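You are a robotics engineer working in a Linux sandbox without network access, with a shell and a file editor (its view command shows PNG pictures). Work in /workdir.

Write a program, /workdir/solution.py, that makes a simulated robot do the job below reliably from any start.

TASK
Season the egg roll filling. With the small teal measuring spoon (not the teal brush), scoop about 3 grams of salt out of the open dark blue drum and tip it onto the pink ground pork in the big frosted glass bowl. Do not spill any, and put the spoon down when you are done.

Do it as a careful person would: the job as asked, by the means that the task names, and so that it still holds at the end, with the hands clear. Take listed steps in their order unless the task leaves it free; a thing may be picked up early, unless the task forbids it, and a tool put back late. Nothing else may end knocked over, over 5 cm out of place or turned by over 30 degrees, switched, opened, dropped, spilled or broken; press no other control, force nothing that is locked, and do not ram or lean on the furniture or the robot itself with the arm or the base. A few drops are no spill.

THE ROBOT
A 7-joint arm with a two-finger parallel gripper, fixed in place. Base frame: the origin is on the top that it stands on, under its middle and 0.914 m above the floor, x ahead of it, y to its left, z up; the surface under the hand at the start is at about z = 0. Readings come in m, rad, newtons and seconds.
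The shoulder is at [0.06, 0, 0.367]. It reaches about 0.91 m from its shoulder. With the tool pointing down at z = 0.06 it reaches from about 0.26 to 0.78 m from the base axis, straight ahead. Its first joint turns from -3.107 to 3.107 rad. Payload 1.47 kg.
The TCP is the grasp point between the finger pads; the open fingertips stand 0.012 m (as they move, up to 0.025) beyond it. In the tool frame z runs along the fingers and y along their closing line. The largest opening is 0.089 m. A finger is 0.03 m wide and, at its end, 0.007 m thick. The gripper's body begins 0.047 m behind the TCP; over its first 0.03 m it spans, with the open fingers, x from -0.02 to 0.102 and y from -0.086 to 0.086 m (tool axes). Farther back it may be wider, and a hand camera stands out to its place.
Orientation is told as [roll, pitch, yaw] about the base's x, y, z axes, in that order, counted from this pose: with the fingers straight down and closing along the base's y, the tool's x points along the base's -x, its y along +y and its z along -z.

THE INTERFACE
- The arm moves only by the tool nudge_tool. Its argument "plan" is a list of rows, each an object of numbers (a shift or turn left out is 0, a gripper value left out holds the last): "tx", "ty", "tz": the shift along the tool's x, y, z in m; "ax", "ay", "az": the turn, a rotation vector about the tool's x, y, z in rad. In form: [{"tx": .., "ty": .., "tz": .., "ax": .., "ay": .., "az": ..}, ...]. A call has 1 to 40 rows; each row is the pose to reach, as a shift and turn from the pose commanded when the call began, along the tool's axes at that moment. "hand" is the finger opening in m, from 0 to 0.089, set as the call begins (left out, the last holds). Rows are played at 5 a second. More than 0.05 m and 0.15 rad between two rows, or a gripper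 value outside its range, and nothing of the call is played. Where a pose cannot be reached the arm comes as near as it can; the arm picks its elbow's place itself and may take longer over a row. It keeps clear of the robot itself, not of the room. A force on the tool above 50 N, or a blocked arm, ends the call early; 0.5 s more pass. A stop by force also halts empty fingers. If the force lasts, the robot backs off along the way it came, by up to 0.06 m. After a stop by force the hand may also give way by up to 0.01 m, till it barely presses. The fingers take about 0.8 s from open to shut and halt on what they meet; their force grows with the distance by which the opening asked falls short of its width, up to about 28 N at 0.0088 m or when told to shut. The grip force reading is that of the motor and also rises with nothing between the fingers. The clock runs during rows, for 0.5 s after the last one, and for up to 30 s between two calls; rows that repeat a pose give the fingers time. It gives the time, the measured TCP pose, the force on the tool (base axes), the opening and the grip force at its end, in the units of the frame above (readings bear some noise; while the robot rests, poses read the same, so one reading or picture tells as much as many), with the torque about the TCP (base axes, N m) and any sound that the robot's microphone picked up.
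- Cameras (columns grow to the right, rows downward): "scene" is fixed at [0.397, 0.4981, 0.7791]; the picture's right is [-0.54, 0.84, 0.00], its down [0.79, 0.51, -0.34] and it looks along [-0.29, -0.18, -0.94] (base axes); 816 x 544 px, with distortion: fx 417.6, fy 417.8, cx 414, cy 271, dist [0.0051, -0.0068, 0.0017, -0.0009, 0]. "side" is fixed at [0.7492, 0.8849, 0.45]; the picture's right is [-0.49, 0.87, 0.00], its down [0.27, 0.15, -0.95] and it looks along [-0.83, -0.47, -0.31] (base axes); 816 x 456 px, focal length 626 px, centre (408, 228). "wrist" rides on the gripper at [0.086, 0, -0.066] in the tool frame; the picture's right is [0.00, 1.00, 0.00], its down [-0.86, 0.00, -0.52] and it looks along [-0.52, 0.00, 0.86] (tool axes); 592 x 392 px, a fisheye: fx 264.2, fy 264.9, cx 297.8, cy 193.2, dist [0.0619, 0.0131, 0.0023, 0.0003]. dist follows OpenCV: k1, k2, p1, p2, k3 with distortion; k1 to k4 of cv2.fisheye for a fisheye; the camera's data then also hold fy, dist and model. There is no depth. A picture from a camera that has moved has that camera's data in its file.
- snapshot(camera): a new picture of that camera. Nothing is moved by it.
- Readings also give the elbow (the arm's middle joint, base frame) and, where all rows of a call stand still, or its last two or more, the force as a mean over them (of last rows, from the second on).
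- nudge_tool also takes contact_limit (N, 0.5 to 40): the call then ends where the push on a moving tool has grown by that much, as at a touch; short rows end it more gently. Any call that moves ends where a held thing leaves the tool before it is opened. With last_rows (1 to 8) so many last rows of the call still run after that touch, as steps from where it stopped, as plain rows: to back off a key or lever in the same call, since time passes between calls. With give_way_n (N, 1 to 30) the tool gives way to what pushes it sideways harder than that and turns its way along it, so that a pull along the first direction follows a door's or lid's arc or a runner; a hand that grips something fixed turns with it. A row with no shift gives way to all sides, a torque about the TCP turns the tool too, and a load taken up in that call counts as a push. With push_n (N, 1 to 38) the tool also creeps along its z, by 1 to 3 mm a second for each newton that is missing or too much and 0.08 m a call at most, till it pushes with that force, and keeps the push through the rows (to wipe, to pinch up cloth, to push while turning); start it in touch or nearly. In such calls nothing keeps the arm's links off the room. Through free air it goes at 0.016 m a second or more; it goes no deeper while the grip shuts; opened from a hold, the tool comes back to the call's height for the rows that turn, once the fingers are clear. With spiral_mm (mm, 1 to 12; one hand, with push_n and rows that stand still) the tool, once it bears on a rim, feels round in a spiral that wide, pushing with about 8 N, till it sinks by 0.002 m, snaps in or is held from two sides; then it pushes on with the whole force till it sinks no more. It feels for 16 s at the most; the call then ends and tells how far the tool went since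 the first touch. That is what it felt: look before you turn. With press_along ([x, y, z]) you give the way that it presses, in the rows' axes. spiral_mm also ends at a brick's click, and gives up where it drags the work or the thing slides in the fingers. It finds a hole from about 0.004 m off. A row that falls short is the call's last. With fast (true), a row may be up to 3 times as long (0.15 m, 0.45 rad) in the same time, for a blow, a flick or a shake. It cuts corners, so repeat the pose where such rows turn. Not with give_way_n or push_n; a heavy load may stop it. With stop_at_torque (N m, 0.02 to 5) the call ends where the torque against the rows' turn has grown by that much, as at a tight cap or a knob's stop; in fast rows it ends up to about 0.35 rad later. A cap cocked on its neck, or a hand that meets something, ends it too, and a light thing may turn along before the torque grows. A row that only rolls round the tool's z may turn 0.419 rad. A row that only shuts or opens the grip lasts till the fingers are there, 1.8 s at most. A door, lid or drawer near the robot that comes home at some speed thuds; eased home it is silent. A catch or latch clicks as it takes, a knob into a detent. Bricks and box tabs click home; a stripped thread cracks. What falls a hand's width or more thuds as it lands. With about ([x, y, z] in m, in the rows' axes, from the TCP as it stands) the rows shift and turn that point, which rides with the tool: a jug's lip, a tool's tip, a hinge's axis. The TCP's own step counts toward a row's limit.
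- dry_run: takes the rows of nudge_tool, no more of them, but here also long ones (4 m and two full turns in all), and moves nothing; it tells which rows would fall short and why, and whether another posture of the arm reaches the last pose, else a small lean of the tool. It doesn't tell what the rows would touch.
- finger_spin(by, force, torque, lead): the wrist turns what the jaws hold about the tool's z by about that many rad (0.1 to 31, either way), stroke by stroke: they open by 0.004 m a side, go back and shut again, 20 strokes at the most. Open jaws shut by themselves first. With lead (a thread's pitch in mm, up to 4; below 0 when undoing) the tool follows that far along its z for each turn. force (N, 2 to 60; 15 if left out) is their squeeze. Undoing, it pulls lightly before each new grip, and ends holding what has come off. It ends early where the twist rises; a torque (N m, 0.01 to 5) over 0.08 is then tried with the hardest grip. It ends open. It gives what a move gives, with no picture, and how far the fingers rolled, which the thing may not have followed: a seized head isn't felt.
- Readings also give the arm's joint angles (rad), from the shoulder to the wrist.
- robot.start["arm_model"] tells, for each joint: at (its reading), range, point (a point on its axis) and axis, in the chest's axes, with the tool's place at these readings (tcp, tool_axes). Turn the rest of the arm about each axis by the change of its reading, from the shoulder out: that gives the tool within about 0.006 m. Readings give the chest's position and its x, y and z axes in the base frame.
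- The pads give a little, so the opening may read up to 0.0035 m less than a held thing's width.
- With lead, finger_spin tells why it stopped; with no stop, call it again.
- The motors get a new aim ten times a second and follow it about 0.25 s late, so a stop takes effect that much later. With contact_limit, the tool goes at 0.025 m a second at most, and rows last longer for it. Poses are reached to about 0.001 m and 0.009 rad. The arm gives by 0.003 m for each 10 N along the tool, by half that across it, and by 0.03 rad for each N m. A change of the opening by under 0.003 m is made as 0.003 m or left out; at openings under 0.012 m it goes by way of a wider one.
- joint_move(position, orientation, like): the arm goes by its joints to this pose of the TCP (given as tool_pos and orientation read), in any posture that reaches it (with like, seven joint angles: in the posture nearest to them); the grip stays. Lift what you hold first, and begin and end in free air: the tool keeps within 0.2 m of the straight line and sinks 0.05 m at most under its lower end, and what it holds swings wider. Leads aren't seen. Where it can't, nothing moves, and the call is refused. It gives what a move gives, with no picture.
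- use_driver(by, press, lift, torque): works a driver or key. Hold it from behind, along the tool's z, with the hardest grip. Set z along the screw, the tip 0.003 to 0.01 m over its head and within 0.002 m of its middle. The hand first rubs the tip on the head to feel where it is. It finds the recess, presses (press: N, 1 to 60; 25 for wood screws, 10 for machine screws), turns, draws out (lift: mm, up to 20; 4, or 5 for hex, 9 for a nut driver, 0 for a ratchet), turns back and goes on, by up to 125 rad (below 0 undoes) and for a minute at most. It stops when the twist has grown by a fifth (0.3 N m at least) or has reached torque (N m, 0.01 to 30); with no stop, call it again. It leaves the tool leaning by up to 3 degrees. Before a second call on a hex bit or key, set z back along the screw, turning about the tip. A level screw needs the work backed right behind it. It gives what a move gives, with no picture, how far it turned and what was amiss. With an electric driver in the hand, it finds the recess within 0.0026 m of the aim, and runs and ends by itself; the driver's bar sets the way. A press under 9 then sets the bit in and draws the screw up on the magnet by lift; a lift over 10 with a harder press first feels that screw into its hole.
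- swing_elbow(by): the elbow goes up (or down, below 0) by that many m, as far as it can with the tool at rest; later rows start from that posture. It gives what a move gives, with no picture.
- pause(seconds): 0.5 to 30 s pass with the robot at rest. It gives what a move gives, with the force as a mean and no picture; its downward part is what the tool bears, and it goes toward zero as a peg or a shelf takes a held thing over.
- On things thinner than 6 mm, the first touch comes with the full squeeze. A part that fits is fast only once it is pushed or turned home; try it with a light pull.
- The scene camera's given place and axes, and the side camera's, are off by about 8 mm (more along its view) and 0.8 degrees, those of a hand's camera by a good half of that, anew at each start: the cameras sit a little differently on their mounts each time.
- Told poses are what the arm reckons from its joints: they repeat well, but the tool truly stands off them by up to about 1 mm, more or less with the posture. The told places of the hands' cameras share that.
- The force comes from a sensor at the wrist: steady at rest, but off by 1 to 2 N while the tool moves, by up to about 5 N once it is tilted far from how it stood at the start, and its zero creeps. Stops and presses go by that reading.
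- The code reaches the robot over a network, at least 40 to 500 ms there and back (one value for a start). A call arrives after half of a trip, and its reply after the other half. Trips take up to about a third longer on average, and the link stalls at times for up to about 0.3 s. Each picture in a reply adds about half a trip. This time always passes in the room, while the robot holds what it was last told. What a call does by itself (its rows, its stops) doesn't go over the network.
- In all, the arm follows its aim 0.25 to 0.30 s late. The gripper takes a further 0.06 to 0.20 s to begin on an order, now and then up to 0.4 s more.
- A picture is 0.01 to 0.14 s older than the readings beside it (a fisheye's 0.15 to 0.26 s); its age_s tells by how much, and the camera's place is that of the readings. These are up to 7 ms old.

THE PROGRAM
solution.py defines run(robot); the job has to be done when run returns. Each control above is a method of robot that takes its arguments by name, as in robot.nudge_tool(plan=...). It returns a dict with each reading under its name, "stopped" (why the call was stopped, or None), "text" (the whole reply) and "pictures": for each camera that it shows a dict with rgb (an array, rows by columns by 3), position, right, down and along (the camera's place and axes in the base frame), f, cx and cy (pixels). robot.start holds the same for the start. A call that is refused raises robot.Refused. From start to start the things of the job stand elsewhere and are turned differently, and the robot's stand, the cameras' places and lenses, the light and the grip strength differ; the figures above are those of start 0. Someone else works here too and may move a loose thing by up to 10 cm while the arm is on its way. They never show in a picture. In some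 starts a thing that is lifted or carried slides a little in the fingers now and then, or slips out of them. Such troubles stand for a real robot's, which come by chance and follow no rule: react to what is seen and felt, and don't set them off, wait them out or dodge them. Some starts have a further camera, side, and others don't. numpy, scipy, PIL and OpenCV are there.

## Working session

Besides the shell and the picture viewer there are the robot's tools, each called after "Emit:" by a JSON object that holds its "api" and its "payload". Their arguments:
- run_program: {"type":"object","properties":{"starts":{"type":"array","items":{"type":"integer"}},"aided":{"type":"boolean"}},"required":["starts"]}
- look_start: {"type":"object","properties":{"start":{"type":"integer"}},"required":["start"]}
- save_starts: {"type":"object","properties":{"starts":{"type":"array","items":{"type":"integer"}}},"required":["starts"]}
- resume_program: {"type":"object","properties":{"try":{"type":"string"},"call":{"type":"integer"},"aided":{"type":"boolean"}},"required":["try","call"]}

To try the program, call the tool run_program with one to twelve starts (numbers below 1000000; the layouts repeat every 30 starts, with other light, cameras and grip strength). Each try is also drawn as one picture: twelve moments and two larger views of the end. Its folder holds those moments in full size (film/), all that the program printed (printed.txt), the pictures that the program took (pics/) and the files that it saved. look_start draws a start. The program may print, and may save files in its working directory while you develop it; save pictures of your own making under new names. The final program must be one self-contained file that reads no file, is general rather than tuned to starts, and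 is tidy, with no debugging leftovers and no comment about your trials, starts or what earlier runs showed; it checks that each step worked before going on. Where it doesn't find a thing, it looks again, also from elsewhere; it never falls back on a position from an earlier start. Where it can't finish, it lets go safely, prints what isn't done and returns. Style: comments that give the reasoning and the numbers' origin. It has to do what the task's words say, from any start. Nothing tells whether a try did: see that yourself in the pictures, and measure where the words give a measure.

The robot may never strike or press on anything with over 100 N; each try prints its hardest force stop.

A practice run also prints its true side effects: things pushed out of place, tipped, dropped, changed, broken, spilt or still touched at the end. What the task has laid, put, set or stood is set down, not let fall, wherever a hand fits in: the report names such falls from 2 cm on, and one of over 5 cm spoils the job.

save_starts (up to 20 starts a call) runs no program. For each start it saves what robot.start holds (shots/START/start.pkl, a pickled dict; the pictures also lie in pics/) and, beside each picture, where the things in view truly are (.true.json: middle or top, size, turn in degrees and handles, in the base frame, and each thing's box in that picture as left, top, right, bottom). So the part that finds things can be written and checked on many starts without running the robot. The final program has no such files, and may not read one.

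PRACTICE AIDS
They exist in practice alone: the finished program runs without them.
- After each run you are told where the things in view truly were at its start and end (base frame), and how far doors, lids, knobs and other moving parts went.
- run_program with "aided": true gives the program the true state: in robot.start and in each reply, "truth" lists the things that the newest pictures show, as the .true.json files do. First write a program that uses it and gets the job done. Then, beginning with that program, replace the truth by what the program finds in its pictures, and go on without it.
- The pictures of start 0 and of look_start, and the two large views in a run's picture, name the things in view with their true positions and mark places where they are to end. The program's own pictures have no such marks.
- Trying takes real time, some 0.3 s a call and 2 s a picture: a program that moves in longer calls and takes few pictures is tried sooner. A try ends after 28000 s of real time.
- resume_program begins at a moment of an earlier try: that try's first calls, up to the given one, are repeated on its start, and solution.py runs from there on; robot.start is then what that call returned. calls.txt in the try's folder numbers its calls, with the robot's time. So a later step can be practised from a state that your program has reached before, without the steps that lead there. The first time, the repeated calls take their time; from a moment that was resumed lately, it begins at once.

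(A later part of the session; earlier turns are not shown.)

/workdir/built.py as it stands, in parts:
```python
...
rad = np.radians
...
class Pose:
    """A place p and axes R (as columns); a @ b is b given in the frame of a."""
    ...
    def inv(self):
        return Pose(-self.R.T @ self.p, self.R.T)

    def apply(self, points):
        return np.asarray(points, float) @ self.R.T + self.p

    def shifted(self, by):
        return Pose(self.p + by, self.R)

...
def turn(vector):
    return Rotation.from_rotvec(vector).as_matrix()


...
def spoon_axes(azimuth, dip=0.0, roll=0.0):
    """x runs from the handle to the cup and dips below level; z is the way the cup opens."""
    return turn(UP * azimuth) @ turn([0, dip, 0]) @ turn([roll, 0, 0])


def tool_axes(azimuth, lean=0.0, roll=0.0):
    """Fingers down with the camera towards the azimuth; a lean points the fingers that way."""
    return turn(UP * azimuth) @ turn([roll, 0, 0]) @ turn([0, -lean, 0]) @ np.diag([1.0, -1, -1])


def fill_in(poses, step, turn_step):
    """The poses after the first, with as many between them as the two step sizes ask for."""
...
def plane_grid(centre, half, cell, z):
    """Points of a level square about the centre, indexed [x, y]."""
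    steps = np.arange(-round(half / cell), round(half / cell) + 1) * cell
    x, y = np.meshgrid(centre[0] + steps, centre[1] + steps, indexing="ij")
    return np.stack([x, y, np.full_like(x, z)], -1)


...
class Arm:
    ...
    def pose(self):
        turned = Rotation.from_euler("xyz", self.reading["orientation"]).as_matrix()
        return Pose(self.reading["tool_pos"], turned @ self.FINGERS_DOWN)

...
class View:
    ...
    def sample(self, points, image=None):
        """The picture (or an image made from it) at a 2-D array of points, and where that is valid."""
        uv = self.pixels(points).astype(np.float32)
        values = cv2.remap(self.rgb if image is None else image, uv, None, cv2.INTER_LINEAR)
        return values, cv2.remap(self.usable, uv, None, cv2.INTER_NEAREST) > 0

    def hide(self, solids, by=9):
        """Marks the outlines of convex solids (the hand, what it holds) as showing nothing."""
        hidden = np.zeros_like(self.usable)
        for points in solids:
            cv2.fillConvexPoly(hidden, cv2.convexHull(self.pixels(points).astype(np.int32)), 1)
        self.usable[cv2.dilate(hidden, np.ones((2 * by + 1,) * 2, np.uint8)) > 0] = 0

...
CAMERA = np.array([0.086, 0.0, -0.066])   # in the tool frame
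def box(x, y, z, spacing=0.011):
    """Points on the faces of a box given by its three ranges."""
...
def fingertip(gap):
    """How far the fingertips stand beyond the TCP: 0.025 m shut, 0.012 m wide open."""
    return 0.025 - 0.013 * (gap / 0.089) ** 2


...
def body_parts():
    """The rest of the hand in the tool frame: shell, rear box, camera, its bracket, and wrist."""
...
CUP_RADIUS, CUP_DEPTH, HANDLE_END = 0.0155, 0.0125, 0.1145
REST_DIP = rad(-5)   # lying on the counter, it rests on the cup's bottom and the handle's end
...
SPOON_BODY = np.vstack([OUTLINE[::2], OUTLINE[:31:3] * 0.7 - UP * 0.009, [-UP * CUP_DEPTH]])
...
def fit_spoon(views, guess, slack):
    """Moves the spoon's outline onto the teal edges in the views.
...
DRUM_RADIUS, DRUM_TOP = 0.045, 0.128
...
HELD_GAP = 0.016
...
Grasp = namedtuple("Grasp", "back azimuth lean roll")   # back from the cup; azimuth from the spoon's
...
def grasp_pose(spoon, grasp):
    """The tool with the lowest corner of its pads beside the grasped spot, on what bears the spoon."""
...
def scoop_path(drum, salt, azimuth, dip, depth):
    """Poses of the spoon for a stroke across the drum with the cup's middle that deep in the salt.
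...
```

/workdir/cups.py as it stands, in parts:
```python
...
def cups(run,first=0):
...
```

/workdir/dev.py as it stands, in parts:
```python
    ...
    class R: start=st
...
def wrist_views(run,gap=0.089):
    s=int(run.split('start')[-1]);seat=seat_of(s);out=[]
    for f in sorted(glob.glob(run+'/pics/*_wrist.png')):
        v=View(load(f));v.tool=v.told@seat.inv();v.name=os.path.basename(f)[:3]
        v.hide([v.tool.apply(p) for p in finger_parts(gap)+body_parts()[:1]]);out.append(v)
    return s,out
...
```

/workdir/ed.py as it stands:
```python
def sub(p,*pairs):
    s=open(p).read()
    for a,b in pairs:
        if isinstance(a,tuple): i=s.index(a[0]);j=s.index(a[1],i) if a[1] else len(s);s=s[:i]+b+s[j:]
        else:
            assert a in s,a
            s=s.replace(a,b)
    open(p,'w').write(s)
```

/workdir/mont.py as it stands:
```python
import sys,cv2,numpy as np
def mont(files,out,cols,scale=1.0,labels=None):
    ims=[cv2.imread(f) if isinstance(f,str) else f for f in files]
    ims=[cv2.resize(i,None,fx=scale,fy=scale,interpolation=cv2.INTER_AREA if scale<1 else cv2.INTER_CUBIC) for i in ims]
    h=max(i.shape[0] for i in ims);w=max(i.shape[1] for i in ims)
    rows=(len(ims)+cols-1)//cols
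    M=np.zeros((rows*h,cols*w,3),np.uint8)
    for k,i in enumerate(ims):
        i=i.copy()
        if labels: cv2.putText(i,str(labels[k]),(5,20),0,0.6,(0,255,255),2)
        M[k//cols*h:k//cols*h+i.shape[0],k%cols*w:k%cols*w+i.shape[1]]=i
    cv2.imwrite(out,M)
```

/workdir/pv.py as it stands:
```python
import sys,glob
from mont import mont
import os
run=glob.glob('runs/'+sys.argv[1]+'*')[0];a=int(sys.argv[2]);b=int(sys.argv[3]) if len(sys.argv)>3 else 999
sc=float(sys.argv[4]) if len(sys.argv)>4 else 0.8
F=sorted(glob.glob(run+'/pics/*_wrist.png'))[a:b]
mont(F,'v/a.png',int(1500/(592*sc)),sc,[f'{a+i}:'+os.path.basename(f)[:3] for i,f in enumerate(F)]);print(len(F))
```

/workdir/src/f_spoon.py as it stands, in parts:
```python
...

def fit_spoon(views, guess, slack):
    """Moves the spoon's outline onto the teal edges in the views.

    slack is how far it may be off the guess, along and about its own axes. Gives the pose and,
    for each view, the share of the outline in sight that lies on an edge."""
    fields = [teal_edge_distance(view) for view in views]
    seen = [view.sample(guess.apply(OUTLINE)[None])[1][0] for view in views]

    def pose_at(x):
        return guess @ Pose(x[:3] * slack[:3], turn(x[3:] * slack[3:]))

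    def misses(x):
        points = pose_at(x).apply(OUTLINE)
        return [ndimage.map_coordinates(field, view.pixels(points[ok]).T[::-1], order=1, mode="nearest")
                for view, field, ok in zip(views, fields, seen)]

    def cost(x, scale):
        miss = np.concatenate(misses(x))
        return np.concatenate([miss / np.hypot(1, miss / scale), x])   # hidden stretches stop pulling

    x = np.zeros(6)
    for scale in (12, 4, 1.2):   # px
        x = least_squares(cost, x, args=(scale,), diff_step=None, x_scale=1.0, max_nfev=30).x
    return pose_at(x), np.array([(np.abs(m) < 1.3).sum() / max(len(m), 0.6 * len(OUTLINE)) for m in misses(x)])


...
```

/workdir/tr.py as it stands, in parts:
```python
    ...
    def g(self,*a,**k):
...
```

View /workdir/v/a.png

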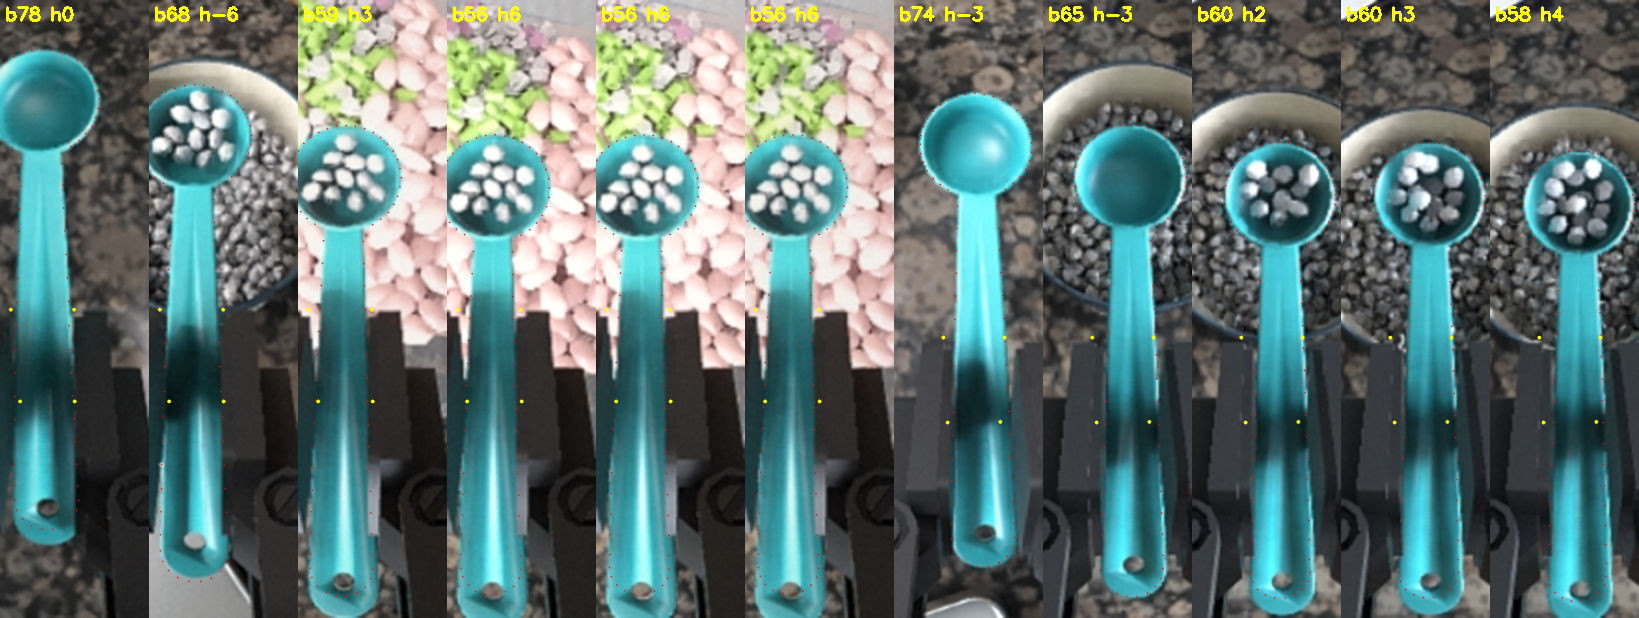

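```bash
cd /workdir && cat > x.py <<'E'
from cups import *
for r in ('019_start53','022_start96','022_start93','022_start97','019_start60','022_start94'):
    C=[c for c in cups('runs/'+r) if c[2].p[2]>.05];out=[];hold=None;last=None
    for k,v,p in C:
        v.usable[:]=1
        if hold is None or k-last>1: hold=v.tool.inv()@p
        last=k;g=v.tool@hold;fits=[]
        for slide in (0,-0.012,0.012,-0.025,0.025):
            fits.append(fit_spoon([v],g.shifted(slide*g.R[:,0]),np.array([0.01,0.003,0.004,0.03,0.08,0.03])))
            if fits[-1][1][0]>.85: break
        q,sh=max(fits,key=lambda f:f[1][0])
        hold=h=v.tool.inv()@q;c=h.inv().apply([-0.013,0,fingertip(HELD_GAP)])
        lean=np.degrees(np.arctan2(h.R[2,0],-h.R[2,2]))
        out.append(f"b{-c[0]*1000:.0f} h{c[2]*1000:.0f} l{lean:.0f} {sh[0]*100:.0f}")
    print(r,' | '.join(out))
E
python x.py
```

```text
019_start53 b77 h-6 l39 87 | b68 h-5 l42 92 | b68 h-5 l42 92 | b58 h-5 l46 84 | b58 h-5 l47 86 | b58 h-0 l44 85 | b56 h3 l42 85 | b56 h1 l43 85 | b56 h-1 l45 86 | b56 h2 l43 87 | b56 h1 l43 86
022_start96 b74 h-4 l40 86 | b64 h-8 l44 82 | b60 h-3 l43 93 | b60 h-3 l42 90 | b57 h-7 l46 87 | b74 h-4 l40 77 | b73 h-4 l43 86 | b68 h-4 l43 85
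022_start93 b74 h-4 l40 83 | b61 h-4 l42 86 | b60 h-4 l42 86 | b60 h-7 l44 87 | b61 h-4 l42 87 | b48 h-6 l46 86 | b76 h-4 l34 82 | b76 h-4 l34 82 | b71 h-4 l35 87 | b65 h-3 l36 89 | b65 h-3 l36 83 | b61 h-3 l37 86 | b55 h-3 l38 89 | b55 h-3 l38 85 | b74 h-5 l42 83 | b69 h1 l41 86 | b63 h-4 l44 87
022_start97 b77 h-3 l40 85 | b73 h-3 l41 85 | b69 h-3 l42 85 | b63 h-2 l45 85 | b62 h-7 l48 82 | b58 h-5 l48 85 | b59 h-2 l46 85 | b54 h-2 l49 87 | b54 h-2 l49 85 | b54 h-2 l49 87 | b54 h-2 l49 87 | b54 h-2 l49 86 | b76 h-2 l39 83 | b76 h-3 l40 82 | b74 h-3 l41 82 | b74 h-3 l41 82 | b74 h-3 l41 82 | b75 h-3 l43 85 | b73 h-3 l43 85
019_start60 b69 h-3 l42 93 | b69 h-3 l42 93 | b69 h-3 l42 93 | b63 h-3 l43 93 | b60 h-2 l44 96 | b60 h-2 l44 93 | b51 h-2 l45 96 | b51 h-2 l45 93 | b70 h-4 l40 87 | b71 h-4 l41 87 | b68 h-4 l42 92 | b68 h-4 l43 87 | b68 h-4 l43 86 | b68 h-4 l43 89 | b69 h-4 l44 89 | b65 h-4 l43 92 | b66 h-4 l43 92
022_start94 b73 h-3 l40 99 | b74 h-4 l41 92 | b73 h-3 l41 92 | b74 h-4 l41 92 | b73 h-3 l41 92 | b73 h-3 l41 90 | b74 h-3 l41 90 | b73 h-3 l41 90 | b73 h-3 l41 90 | b73 h-4 l42 90 | b74 h-4 l40 94
```

```bash
cd /workdir && python - <<'E'
from ed import sub
sub('src/f_spoon.py',
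('def fit_spoon(views, guess, slack):','def fit_spoon(views, guess, slack, pivot=None):'),
('''    slack is how far it may be off the guess, along and about its own axes. Gives the pose and,
    for each view, the share of the outline in sight that lies on an edge."""
''','''    slack is how far it may be off the guess, along and about its own axes; it turns about the
    pivot, or else about its cup. Gives the pose and, for each view, the share of the outline in
    sight that lies on an edge."""
    about = np.zeros(3) if pivot is None else guess.inv().apply(pivot)
'''),
('''        return guess @ Pose(x[:3] * slack[:3], turn(x[3:] * slack[3:]))
''','''        R = turn(x[3:] * slack[3:])
        return guess @ Pose(about + R @ (x[:3] * slack[:3] - about), R)
'''),
("diff_step=None, x_scale=1.0, ",""))
E
cat > x.py <<'E'
from cups import *
for r in ('019_start53','022_start96','022_start93','022_start97','019_start60','022_start94'):
    C=[c for c in cups('runs/'+r) if c[2].p[2]>.05];out=[];hold=None;last=None
    for k,v,p in C:
        v.usable[:]=1;v.hide([v.tool.apply(body_parts()[0])])
        pad=[-0.013,0,fingertip(HELD_GAP)]
        if hold is None or k-last>1:
            hold=v.tool.inv()@p;hold=hold.shifted(hold.R[:,2]*(hold.inv().apply(pad)[2]+.0035))
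        last=k;g=v.tool@hold;fits=[]
        for slide in (0,-0.012,0.012,-0.025,0.025):
            fits.append(fit_spoon([v],g.shifted(slide*g.R[:,0]),np.array([0.01,0.002,0.0002,0.03,0.05,0.03]),v.tool.apply(pad)))
            if fits[-1][1][0]>.8: break
        q,sh=max(fits,key=lambda f:f[1][0])
        hold=h=v.tool.inv()@q;c=h.inv().apply(pad)
        lean=np.degrees(np.arctan2(h.R[2,0],-h.R[2,2]))
        out.append(f"b{-c[0]*1000:.0f} h{c[2]*1000:.0f} l{lean:.0f} {sh[0]*100:.0f}")
    print(r,' | '.join(out))
E
python x.py
```

```text
019_start53 b77 h-4 l38 80 | b68 h-4 l40 80 | b68 h-4 l41 85 | b58 h-4 l46 83 | b58 h-4 l46 81 | b58 h-4 l46 83 | b56 h-4 l47 83 | b56 h-4 l47 82 | b56 h-4 l47 82 | b56 h-4 l47 80 | b56 h-4 l47 82
022_start96 b74 h-4 l40 86 | b65 h-4 l41 82 | b60 h-3 l43 92 | b60 h-3 l43 90 | b58 h-3 l44 80 | b73 h-4 l39 77 | b73 h-4 l42 86 | b68 h-4 l43 86
022_start93 b73 h-4 l39 83 | b61 h-4 l42 86 | b60 h-4 l42 83 | b60 h-4 l42 83 | b60 h-4 l42 86 | b48 h-4 l45 83 | b76 h-4 l33 80 | b76 h-4 l33 82 | b71 h-4 l35 87 | b65 h-4 l36 89 | b65 h-4 l36 83 | b61 h-3 l37 86 | b55 h-3 l38 88 | b55 h-3 l38 83 | b74 h-4 l41 81 | b69 h-4 l44 83 | b63 h-4 l43 85
022_start97 b77 h-3 l40 85 | b73 h-3 l42 85 | b70 h-3 l42 85 | b63 h-3 l45 82 | b64 h-3 l47 80 | b59 h-3 l47 85 | b58 h-3 l47 82 | b54 h-3 l50 85 | b54 h-3 l50 83 | b54 h-3 l50 85 | b54 h-3 l50 85 | b54 h-3 l50 85 | b77 h-3 l41 83 | b77 h-3 l41 82 | b74 h-3 l42 80 | b74 h-3 l42 82 | b74 h-3 l42 82 | b75 h-3 l43 85 | b73 h-3 l43 85
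019_start60 b69 h-3 l42 93 | b69 h-3 l42 93 | b69 h-3 l42 93 | b64 h-3 l44 93 | b60 h-3 l45 95 | b60 h-3 l45 92 | b51 h-3 l46 95 | b51 h-3 l46 92 | b70 h-4 l40 87 | b71 h-4 l41 87 | b68 h-4 l42 92 | b68 h-4 l43 87 | b68 h-4 l43 86 | b68 h-4 l43 87 | b68 h-4 l43 88 | b65 h-4 l42 91 | b66 h-4 l42 91
022_start94 b73 h-3 l41 99 | b74 h-4 l41 92 | b73 h-4 l41 92 | b73 h-4 l41 92 | b74 h-4 l41 92 | b73 h-3 l41 90 | b74 h-3 l42 92 | b73 h-3 l41 92 | b73 h-3 l41 90 | b73 h-3 l42 90 | b74 h-4 l40 94
```

```bash
cd /workdir && cat > x.py <<'E'
from dev import *
def hold_at(b,l):
    R=tool_axes(0,rad(l));return Pose(np.array([-b,0,-.0035])-R@[-.013,0,fingertip(.015)],R).inv()
def wall(P):
    r=np.hypot(P[...,0],P[...,1]);dr=np.maximum(np.abs(r-.045)-.001,0);dz=np.maximum(P[...,2]-DRUM_TOP,0);return np.hypot(dr,dz).min()
F=np.vstack([box((-0.015,0.015),(.007,.015),(fingertip(.014)-.015,fingertip(.014)),.002),box((-.015,.015),(.007,.026),(fingertip(.014)-.072,fingertip(.014)-.015),.002)]+body_parts())
for dip in (55,38):
  for depth in (.004,.012,.018):
    o=[]
    for b in (.075,.06,.05,.045,.04,.035):
        h=hold_at(b,41+(0.075-b)*350+(15 if dip==38 else 0))
        S=scoop_path(np.zeros(3),.094,0,rad(dip),depth);T=fill_in([s@h.inv() for s in S],.002,.03)
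        o.append(f"b{b*1000:.0f}: {wall(np.array([t.apply(F) for t in T]))*1000:.1f}/{wall(np.array([(t@h).apply(SPOON_BODY) for t in T]))*1000:.1f}")
    print(dip,depth,o)
E
python x.py; grep -n "stop" runs/022_start90/calls.txt | head; sed -n 60,137p runs/022_start90/calls.txt | awk '{printf "%s:%s:%s ",$1,$2,substr($4,1,5)}'
```

```text
55 0.004 ['b75: 6.0/7.0', 'b60: 2.8/7.0', 'b50: 6.6/7.0', 'b45: 6.4/7.0', 'b40: 7.8/6.9', 'b35: 8.7/6.9']
55 0.012 ['b75: 1.5/5.7', 'b60: 2.2/5.7', 'b50: 3.5/5.7', 'b45: 5.0/5.7', 'b40: 5.4/5.7', 'b35: 5.6/5.7']
55 0.018 ['b75: 0.0/1.4', 'b60: 0.0/1.4', 'b50: 2.4/1.4', 'b45: 2.9/1.4', 'b40: 3.7/1.4', 'b35: 4.6/1.4']
38 0.004 ['b75: 1.4/5.1', 'b60: 2.5/5.1', 'b50: 3.9/5.1', 'b45: 3.5/5.1', 'b40: 3.9/5.1', 'b35: 4.9/5.1']
38 0.012 ['b75: 0.0/1.3', 'b60: 0.0/1.3', 'b50: 0.0/1.3', 'b45: 0.1/1.3', 'b40: 0.6/1.3', 'b35: 1.5/1.3']
38 0.018 ['b75: 0.0/0.0', 'b60: 0.0/0.0', 'b50: 0.0/0.0', 'b45: 0.0/0.0', 'b40: 0.0/0.0', 'b35: 0.0/0.0']
60:104.1:nudge 61:106.1:nudge 62:108.7:nudge 63:119.2:dry_r 64:124.8:nudge 65:129.5:nudge 66:130.8:nudge 67:132.6:nudge 68:134.7:nudge 69:137.3:nudge 70:138.9:nudge 71:139.9:pause 72:140.0:snaps 73:141.7:nudge 74:143.9:nudge 75:145.6:joint 76:145.6:dry_r 77:147.6:nudge 78:148.7:pause 79:148.8:snaps 80:150.8:nudge 81:155.6:nudge 82:156.7:pause 83:156.8:snaps 84:157.7:nudge 85:158.9:nudge 86:161.2:nudge 87:162.0:nudge 88:163.8:nudge 89:166.6:nudge 90:167.7:pause 91:167.7:snaps 92:171.7:dry_r 93:174.4:nudge 94:175.5:pause 95:175.6:snaps 96:184.3:nudge 97:185.5:nudge 98:186.6:pause 99:186.7:snaps 100:188.8:dry_r 101:193.2:nudge 102:194.3:pause 103:194.3:snaps 104:201.3:nudge 105:207.1:nudge 106:208.2:pause 107:208.2:snaps 108:210.9:nudge 109:214.2:joint 110:214.3:dry_r 111:216.5:nudge 112:221.9:nudge 113:223.1:nudge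 114:225.0:nudge 115:226.8:nudge 116:229.6:nudge 117:231.6:nudge 118:232.7:pause 119:232.8:snaps 120:234.4:nudge 121:236.4:nudge 
```

```bash
cd /workdir && sed -n 1,61p runs/022_start90/calls.txt | awk '{printf "%s:%s:%s ",$1,$2,substr($4,1,5)}'; echo; sed -n 40,64p runs/022_start95/calls.txt | awk '{printf "%s:%s:%s ",$1,$2,substr($4,1,5)}'; ls runs/022_start90/film; head -c 600 runs/022_start90/calls.txt
```

```text
1:1.2:nudge 2:2.6:joint 3:5.4:joint 4:6.4:pause 5:6.5:snaps 6:8.0:nudge 7:9.0:pause 8:9.1:snaps 9:10.2:nudge 10:11.2:pause 11:11.3:snaps 12:15.2:nudge 13:17.1:joint 14:19.4:joint 15:20.5:pause 16:20.6:snaps 17:21.8:nudge 18:22.9:pause 19:22.9:snaps 20:24.0:nudge 21:25.1:pause 22:25.1:snaps 23:32.4:nudge 24:34.2:joint 25:35.2:pause 26:35.3:snaps 27:36.4:nudge 28:37.4:pause 29:37.5:snaps 30:38.6:nudge 31:39.6:pause 32:39.7:snaps 33:50.8:nudge 34:53.0:joint 35:55.0:joint 36:57.0:joint 37:58.6:joint 38:59.6:pause 39:59.7:snaps 40:60.8:nudge 41:61.9:pause 42:62.0:snaps 43:63.0:nudge 44:64.1:pause 45:64.2:snaps 46:83.3:nudge 47:84.3:nudge 48:88.1:joint 49:88.2:dry_r 50:90.2:nudge 51:91.2:pause 52:91.3:snaps 53:93.0:nudge 54:97.8:nudge 55:98.9:pause 56:98.9:snaps 57:99.8:nudge 58:101.2:nudge 59:103.3:nudge 60:104.1:nudge 61:106.1:nudge 
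40:56.2:snaps 41:76.5:nudge 42:77.5:nudge 43:79.4:joint 44:79.5:dry_r 45:81.5:nudge 46:82.6:pause 47:82.6:snaps 48:84.7:nudge 49:90.1:nudge 50:91.2:pause 51:91.3:snaps 52:92.3:nudge 53:93.5:nudge 54:95.7:nudge 55:96.6:nudge 56:98.6:nudge 57:101.4:nudge 58:106.6:dry_r 59:108.7:nudge 60:113.5:nudge 61:114.9:nudge 62:116.8:nudge 63:118.7:nudge 64:121.5:nudge 00_0s.png
01_11s.png
02_32s.png
03_51s.png
04_62s.png
05_98s.png
06_119s.png
07_146s.png
08_164s.png
09_184s.png
10_222s.png
11_236s.png
1 1.2 s nudge_tool
2 2.6 s joint_move
3 5.4 s joint_move
4 6.4 s pause
5 6.5 s snapshot
6 8.0 s nudge_tool
7 9.0 s pause
8 9.1 s snapshot
9 10.2 s nudge_tool
10 11.2 s pause
11 11.3 s snapshot
12 15.2 s nudge_tool
13 17.1 s joint_move
14 19.4 s joint_move
15 20.5 s pause
16 20.6 s snapshot
17 21.8 s nudge_tool
18 22.9 s pause
19 22.9 s snapshot
20 24.0 s nudge_tool
21 25.1 s pause
22 25.1 s snapshot
23 32.4 s nudge_tool
24 34.2 s joint_move
25 35.2 s pause
26 35.3 s snapshot
27 36.4 s nudge_tool
28 37.4 s pause
29 37.5 s snapshot
30 38.6 s nudge_tool
31 39.6 s pause
32 39.7 s snapshot
33 50.8 
```

```bash
cd /workdir && cat > x4.py <<'E'
def run(robot):
    s=robot.start
    print(s['t'],s['stopped'],s['contact_force'],s['tool_pos'],s['finger_gap'])
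E
cp x4.py solution.py
```

```text
(no output)
```

Emit:
{"api": "resume_program", "payload": {"try": "runs/022_start90", "call": 62}}

```text
start 90: the program ran to its end; ended at 108 s after 0 calls; force stops 0; side effects: measuring spoon is still touched; picture: runs/023_start90/film.png
truly, at the start (base frame, m): teal measuring spoon middle [0.027, 0.458, 0.003], turned 39.0 degrees; salt drum middle [0.26, 0.46, 0.064], turned 0.0 degrees; frosted glass bowl middle [0.02, 0.676, 0.078], turned 0.0 degrees; cornstarch lid middle [-0.245, 0.247, 0.148], turned 0.0 degrees; teal pastry brush middle [-0.112, 0.391, 0.062], turned 109.0 degrees; brush cup middle [-0.105, 0.375, 0.038], turned 0.0 degrees; cornstarch canister middle [-0.245, 0.247, 0.076], turned 0.0 degrees; oyster sauce cap middle [-0.426, 0.25, 0.29], turned 112.0 degrees; egg roll wrapper middle [0.041, 0.26, 0.005], its own corners [[-0.057, 0.177, 0.003], [0.12, 0.161, 0.005], [0.136, 0.339, 0.005], [-0.041, 0.355, 0.004]], 100% lying open; egg roll wrapper middle [0.038, 0.258, 0.003], its own corners [[-0.056, 0.172, 0.002], [0.121, 0.162, 0.002], [0.132, 0.34, 0.003], [-0.046, 0.35, 0.002]], 100% lying open; egg roll wrapper middle [0.043, 0.255, 0.004], its own corners [[-0.04, 0.158, 0.004], [0.137, 0.17, 0.004], [0.126, 0.348, 0.004], [-0.052, 0.336, 0.004]], 100% lying open; egg roll wrapper middle [0.044, 0.259, 0.002], its own corners [[-0.043, 0.165, 0.002], [0.135, 0.171, 0.001], [0.13, 0.349, 0.002], [-0.048, 0.343, 0.002]], 100% lying open; egg roll wrapper middle [0.041, 0.257, 0.001], its own corners [[-0.051, 0.168, 0.001], [0.128, 0.164, 0.001], [0.132, 0.343, 0.001], [-0.047, 0.346, 0.001]], 100% lying open; big fluted bowl middle [-0.297, 0.511, 0.054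], turned 0.0 degrees; carrot piece middle [-0.149, 0.597, 0.02], turned 100.0 degrees; carrot piece middle [-0.136, 0.624, 0.023], turned 20.0 degrees
truly, at the end (base frame, m): teal measuring spoon middle [0.029, 0.458, 0.129], turned 40.0 degrees; salt drum middle [0.26, 0.46, 0.064], turned 0.0 degrees; frosted glass bowl middle [0.02, 0.676, 0.078], turned 0.0 degrees; teal pastry brush middle [-0.112, 0.391, 0.062], turned 109.0 degrees; brush cup middle [-0.105, 0.375, 0.038], turned 0.0 degrees; egg roll wrapper middle [0.041, 0.26, 0.005], its own corners [[-0.057, 0.177, 0.003], [0.12, 0.161, 0.005], [0.136, 0.339, 0.005], [-0.041, 0.355, 0.004]], 100% lying open; egg roll wrapper middle [0.038, 0.258, 0.003], its own corners [[-0.056, 0.172, 0.002], [0.121, 0.162, 0.002], [0.132, 0.34, 0.003], [-0.046, 0.35, 0.002]], 100% lying open; egg roll wrapper middle [0.044, 0.259, 0.002], its own corners [[-0.043, 0.165, 0.002], [0.135, 0.171, 0.001], [0.13, 0.349, 0.002], [-0.048, 0.343, 0.002]], 100% lying open; egg roll wrapper middle [0.043, 0.255, 0.004], its own corners [[-0.04, 0.158, 0.004], [0.137, 0.17, 0.004], [0.126, 0.348, 0.004], [-0.052, 0.336, 0.004]], 100% lying open; egg roll wrapper middle [0.041, 0.257, 0.001], its own corners [[-0.051, 0.168, 0.001], [0.128, 0.164, 0.001], [0.132, 0.343, 0.001], [-0.047, 0.346, 0.001]], 100% lying open; carrot piece middle [-0.149, 0.597, 0.02], turned 100.0 degrees; carrot piece middle [-0.136, 0.624, 0.023], turned 20.0 degrees; onion piece middle [-0.072, 0.668, 0.022], turned 30.0 degrees; cornstarch lid middle [-0.245, 0.247, 0.148], turned 0.0 degrees; cornstarch canister middle [-0.245, 0.247, 0.076], turned 0.0 degrees; big fluted bowl middle [-0.297, 0.511, 0.054], turned 0.0 degrees
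108.2 None [0.8, -0.1, -0.3] [-0.009, 0.426, 0.1522] 0.0308
```

```bash
cd /workdir && awk '$2>285 && $2<316 {printf "%s:%s:%s ",$1,$2,substr($4,1,5)}' runs/022_start94/calls.txt; cat > x4.py <<'E'
def run(robot):
    s=robot.start
    print(s['text'][:900])
E
cp x4.py solution.py
```

```text
118:286.7:nudge 119:288.0:pause 120:288.4:snaps 121:291.2:dry_r 122:291.5:dry_r 123:296.0:nudge 124:297.4:pause 125:297.8:snaps 126:303.4:nudge 127:304.4:dry_r 128:312.9:nudge 
```

Emit:
{"api": "resume_program", "payload": {"try": "runs/022_start94", "call": 126}}

```text
start 94: the program ran to its end; ended at 302 s after 0 calls; force stops 0; side effects: measuring spoon tipped; measuring spoon is still touched; picture: runs/024_start94/film.png
truly, at the start (base frame, m): teal measuring spoon middle [0.32, 0.285, 0.003], turned -20.0 degrees; salt drum middle [0.474, 0.177, 0.064], turned -45.0 degrees; frosted glass bowl middle [0.457, 0.499, 0.078], turned -45.0 degrees; teal pastry brush middle [0.162, 0.391, 0.062], turned 64.0 degrees; cornstarch lid middle [-0.034, 0.383, 0.148], turned -45.0 degrees; big fluted bowl middle [0.116, 0.607, 0.054], turned -45.0 degrees; brush cup middle [0.155, 0.375, 0.038], turned -45.0 degrees; carrot piece middle [0.281, 0.563, 0.02], turned 55.0 degrees; carrot piece middle [0.31, 0.573, 0.023], turned -25.0 degrees; oyster sauce cap middle [-0.16, 0.513, 0.29], turned 67.0 degrees; cornstarch canister middle [-0.034, 0.383, 0.076], turned -45.0 degrees; garlic powder lid middle [0.265, 0.675, 0.008], turned -45.0 degrees; oyster sauce bottle middle [-0.16, 0.513, 0.147], turned 67.0 degrees; egg roll wrapper middle [0.177, 0.19, 0.005], its own corners [[0.049, 0.201, 0.003], [0.163, 0.065, 0.005], [0.301, 0.179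, 0.005], [0.186, 0.315, 0.004]], 100% lying open; egg roll wrapper middle [0.174, 0.19, 0.003], its own corners [[0.046, 0.197, 0.002], [0.165, 0.064, 0.002], [0.298, 0.183, 0.003], [0.179, 0.316, 0.002]], 100% lying open; egg roll wrapper middle [0.175, 0.185, 0.004], its own corners [[0.048, 0.176, 0.004], [0.182, 0.059, 0.004], [0.3, 0.193, 0.004], [0.165, 0.31, 0.004]], 100% lying open
truly, at the end (base frame, m): teal measuring spoon middle [0.431, 0.424, 0.307], turned -166.0 degrees; salt drum middle [0.474, 0.177, 0.064], turned -45.0 degrees; frosted glass bowl middle [0.457, 0.499, 0.078], turned -45.0 degrees; carrot piece middle [0.31, 0.573, 0.023], turned -25.0 degrees; carrot piece middle [0.281, 0.563, 0.02], turned 55.0 degrees; teal pastry brush middle [0.162, 0.391, 0.062], turned 64.0 degrees; cutting board middle [0.503, 0.535, 0.008], turned -36.0 degrees; brush cup middle [0.155, 0.375, 0.038], turned -45.0 degrees; garlic powder lid middle [0.265, 0.675, 0.008], turned -45.0 degrees; big fluted bowl middle [0.116, 0.607, 0.054], turned -45.0 degrees; egg roll wrapper middle [0.177, 0.19, 0.005], its own corners [[0.049, 0.201, 0.003], [0.163, 0.065, 0.005], [0.301, 0.179, 0.005], [0.186, 0.315, 0.004]], 100% lying open; garlic powder jar middle [0.742, 0.41, 0.056], turned -30.0 degrees; egg roll wrapper middle [0.174, 0.19, 0.003], its own corners [[0.046, 0.197, 0.002], [0.165, 0.064, 0.002], [0.298, 0.183, 0.003], [0.179, 0.316, 0.002]], 100% lying open; egg roll wrapper middle [0.179, 0.187, 0.002], its own corners [[0.051, 0.182, 0.002], [0.181, 0.061, 0.001], [0.303, 0.191, 0.002], [0.173, 0.312, 0.002]], 100% lying open; egg roll wrapper middle [0.175, 0.185, 0.004], its own corners [[0.048, 0.176, 0.004], [0.182, 0.059, 0.004], [0.3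, 0.193, 0.004], [0.165, 0.31, 0.004]], 100% lying open; egg roll wrapper middle [0.175, 0.188, 0.001], its own corners [[0.047, 0.19, 0.001], [0.171, 0.061, 0.001], [0.3, 0.185, 0.001], [0.176, 0.313, 0.001]], 100% lying open
t: 301.9
tool_pos: [0.3887, 0.4232, 0.3123]
orientation: [1.18, -1.385, -1.166]
contact_force: [0.0, -0.7, 0.2]
ft_torque: [0.0, 0.04, 0.1]
finger_gap: 0.0147
grasp_force: 22.1
joint angles: [2.239, 0.469, -0.979, 2.265, -1.553, 1.042, -0.389]
elbow: [-0.0041, 0.151, 0.6152]
out of reach, approached as far as the arm can: row 20 (row 20: the arm would meet the robot's body; short by 0.003 m and 0.052 rad)
joints allow a turn about the tool's z of: [2.094, -2.618]
chest position: [-0.0, -0.0, 0.367]
chest axes: [[1.0, 0.0, 0.0], [0.0, 1.0, 0.0], [0.0, 0.0, 1.0]]
```

```bash
cd /workdir; python pv.py 022_start96 13 25 0.62
```

```text
12
```

View /workdir/v/a.png

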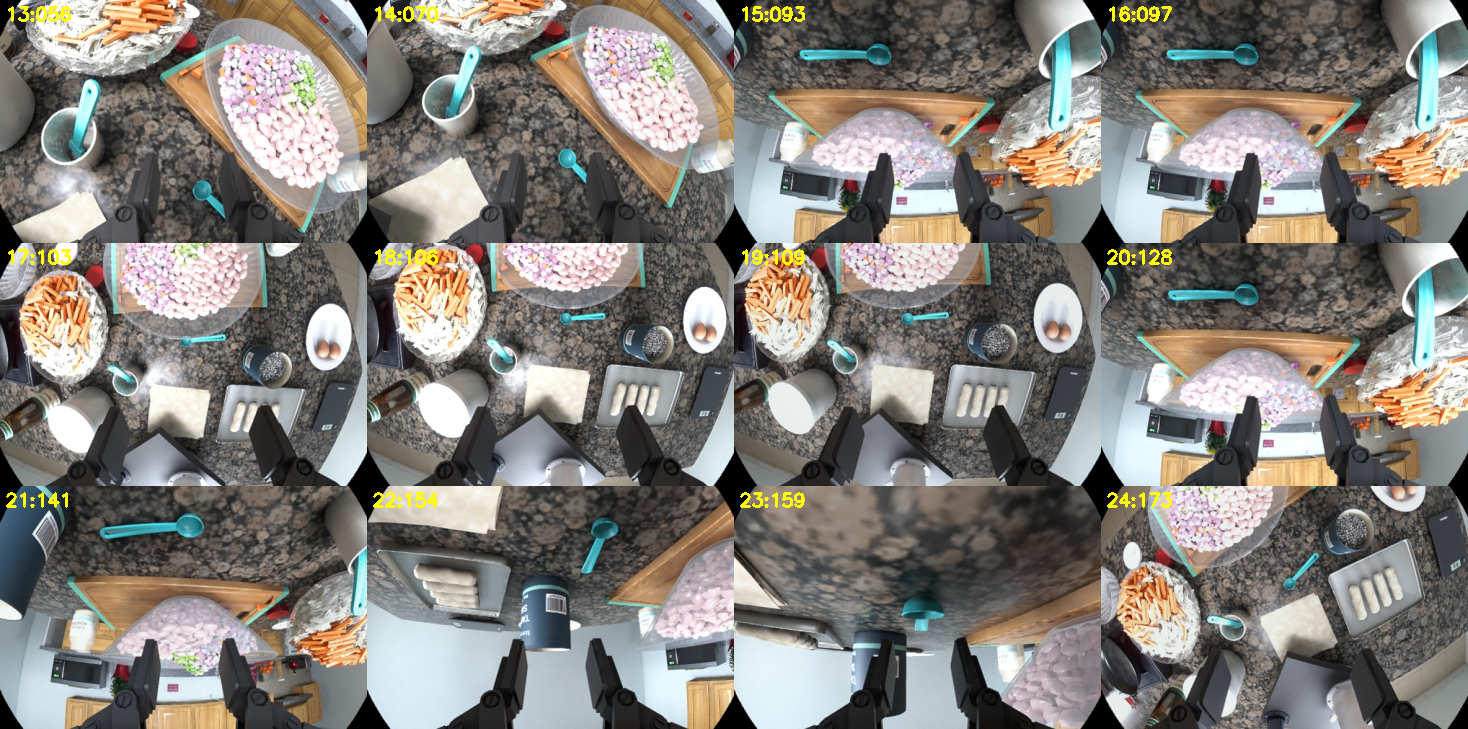

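```bash
cd /workdir && python pv.py 022_start95 13 21 0.62; cat > x.py <<'E'
from dev import *
sp=Pose([0,0,CUP_DEPTH],spoon_axes(0,REST_DIP));B=np.vstack(body_parts())
for l in (-40,-35,-30,-20,45,55,60,65,70):
    p=grasp_pose(sp,Grasp(.06,0,rad(l),0));c=p.apply(CAMERA);d=c-[-.05,0,.01]
    print(l,round(p.apply(B)[:,2].min(),3),'elev at hover/entry',[round(np.degrees(np.arctan2(d[2]+h,abs(d[0])))) for h in (.025,.13)])
E
python x.py
```

```text
8
-40 0.013 elev at hover/entry [20, 54]
-35 0.024 elev at hover/entry [25, 56]
-30 0.034 elev at hover/entry [30, 59]
-20 0.054 elev at hover/entry [40, 64]
45 0.042 elev at hover/entry [89, 89]
55 0.027 elev at hover/entry [80, 84]
60 0.017 elev at hover/entry [75, 81]
65 0.006 elev at hover/entry [71, 79]
70 -0.004 elev at hover/entry [67, 76]
```

View /workdir/v/a.png

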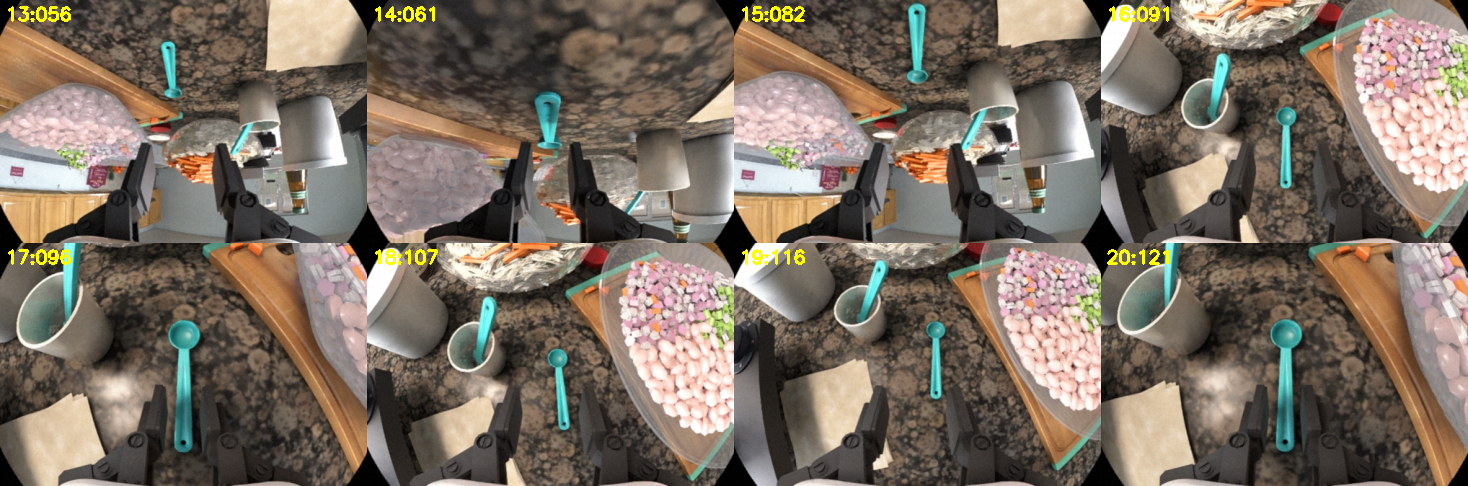

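```bash
cd /workdir && cat > x.py <<'E'
from dev import *
s,V=wrist_views('runs/022_start94');P=np.array([.455,.432,.118]);ims=[];L=[]
for rng in (range(1,17),range(28,41)):
    ks=sorted(rng,key=lambda k:np.linalg.norm(V[k].pose.p-P))[:2]
    for k in ks:
        ims.append(V[k].sample(plane_grid(P,.11,.0006,.118))[0][...,::-1].copy());L.append(str(k))
mont(ims,'v/a.png',4,1,L)
E
python x.py
```

```text
(no output)
```

View /workdir/v/a.png

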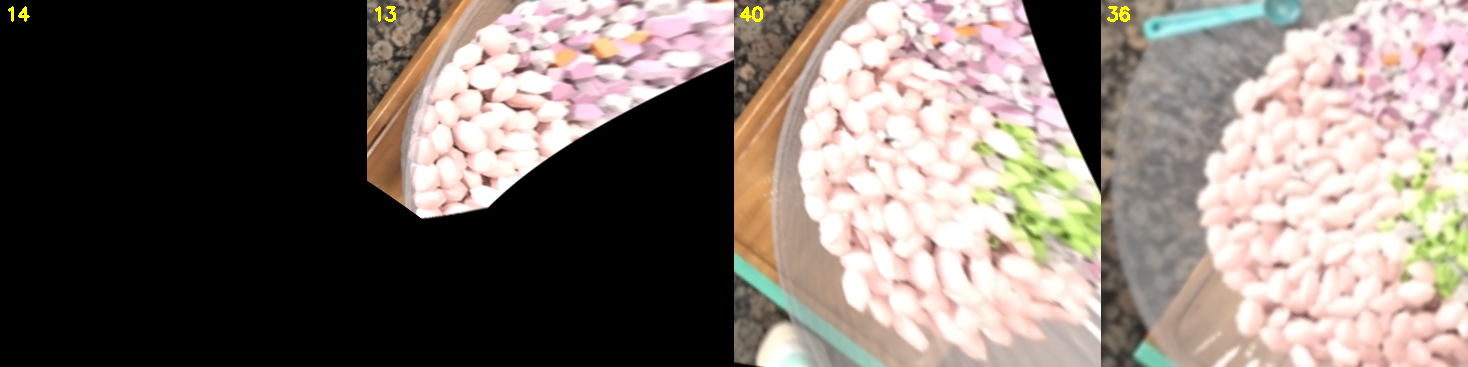

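```bash
cd /workdir && for a in "93 110 126" "93 323 338" "93 354 370" "93 386 396" "96 331 345" "96 418 432" "97 213 229" "97 434 449" "97 467 482" "97 500 509"; do set -- $a; awk -v a=$2 -v b=$3 '$2>a && $2<b {printf "%.1f%s ",$2-p,substr($4,1,1)} {p=$2}' runs/022_start$1/calls.txt; echo; done
```

```text
2.4n 1.0n 2.3n 2.3n 1.7n 2.4n 1.2p 0.3s 1.9n 
2.6n 1.0n 2.2n 1.9n 1.6n 2.4n 1.3p 0.3s 1.9n 
2.3n 1.0n 2.2n 2.4n 1.4n 2.2n 1.3p 0.3s 2.0n 1.8n 
2.4n 1.0n 2.4n 2.8n 1.2p 0.3s 
2.0n 1.0n 2.0n 2.3n 1.2n 2.2n 1.1p 0.0s 1.7n 
2.3n 0.8n 2.0n 1.4n 2.0n 2.0n 1.0p 0.1s 1.7n 1.5n 
2.7n 1.0n 2.3n 1.6n 2.3n 2.4n 1.3p 0.3s 2.1n 
2.6n 1.0n 2.3n 1.9n 1.8n 2.5n 1.3p 0.3s 2.0n 
2.5n 1.1n 2.0n 2.1n 1.7n 2.4n 1.3p 0.3s 2.0n 
2.5n 1.1n 2.2n 3.0n 1.3p 0.3s 
```

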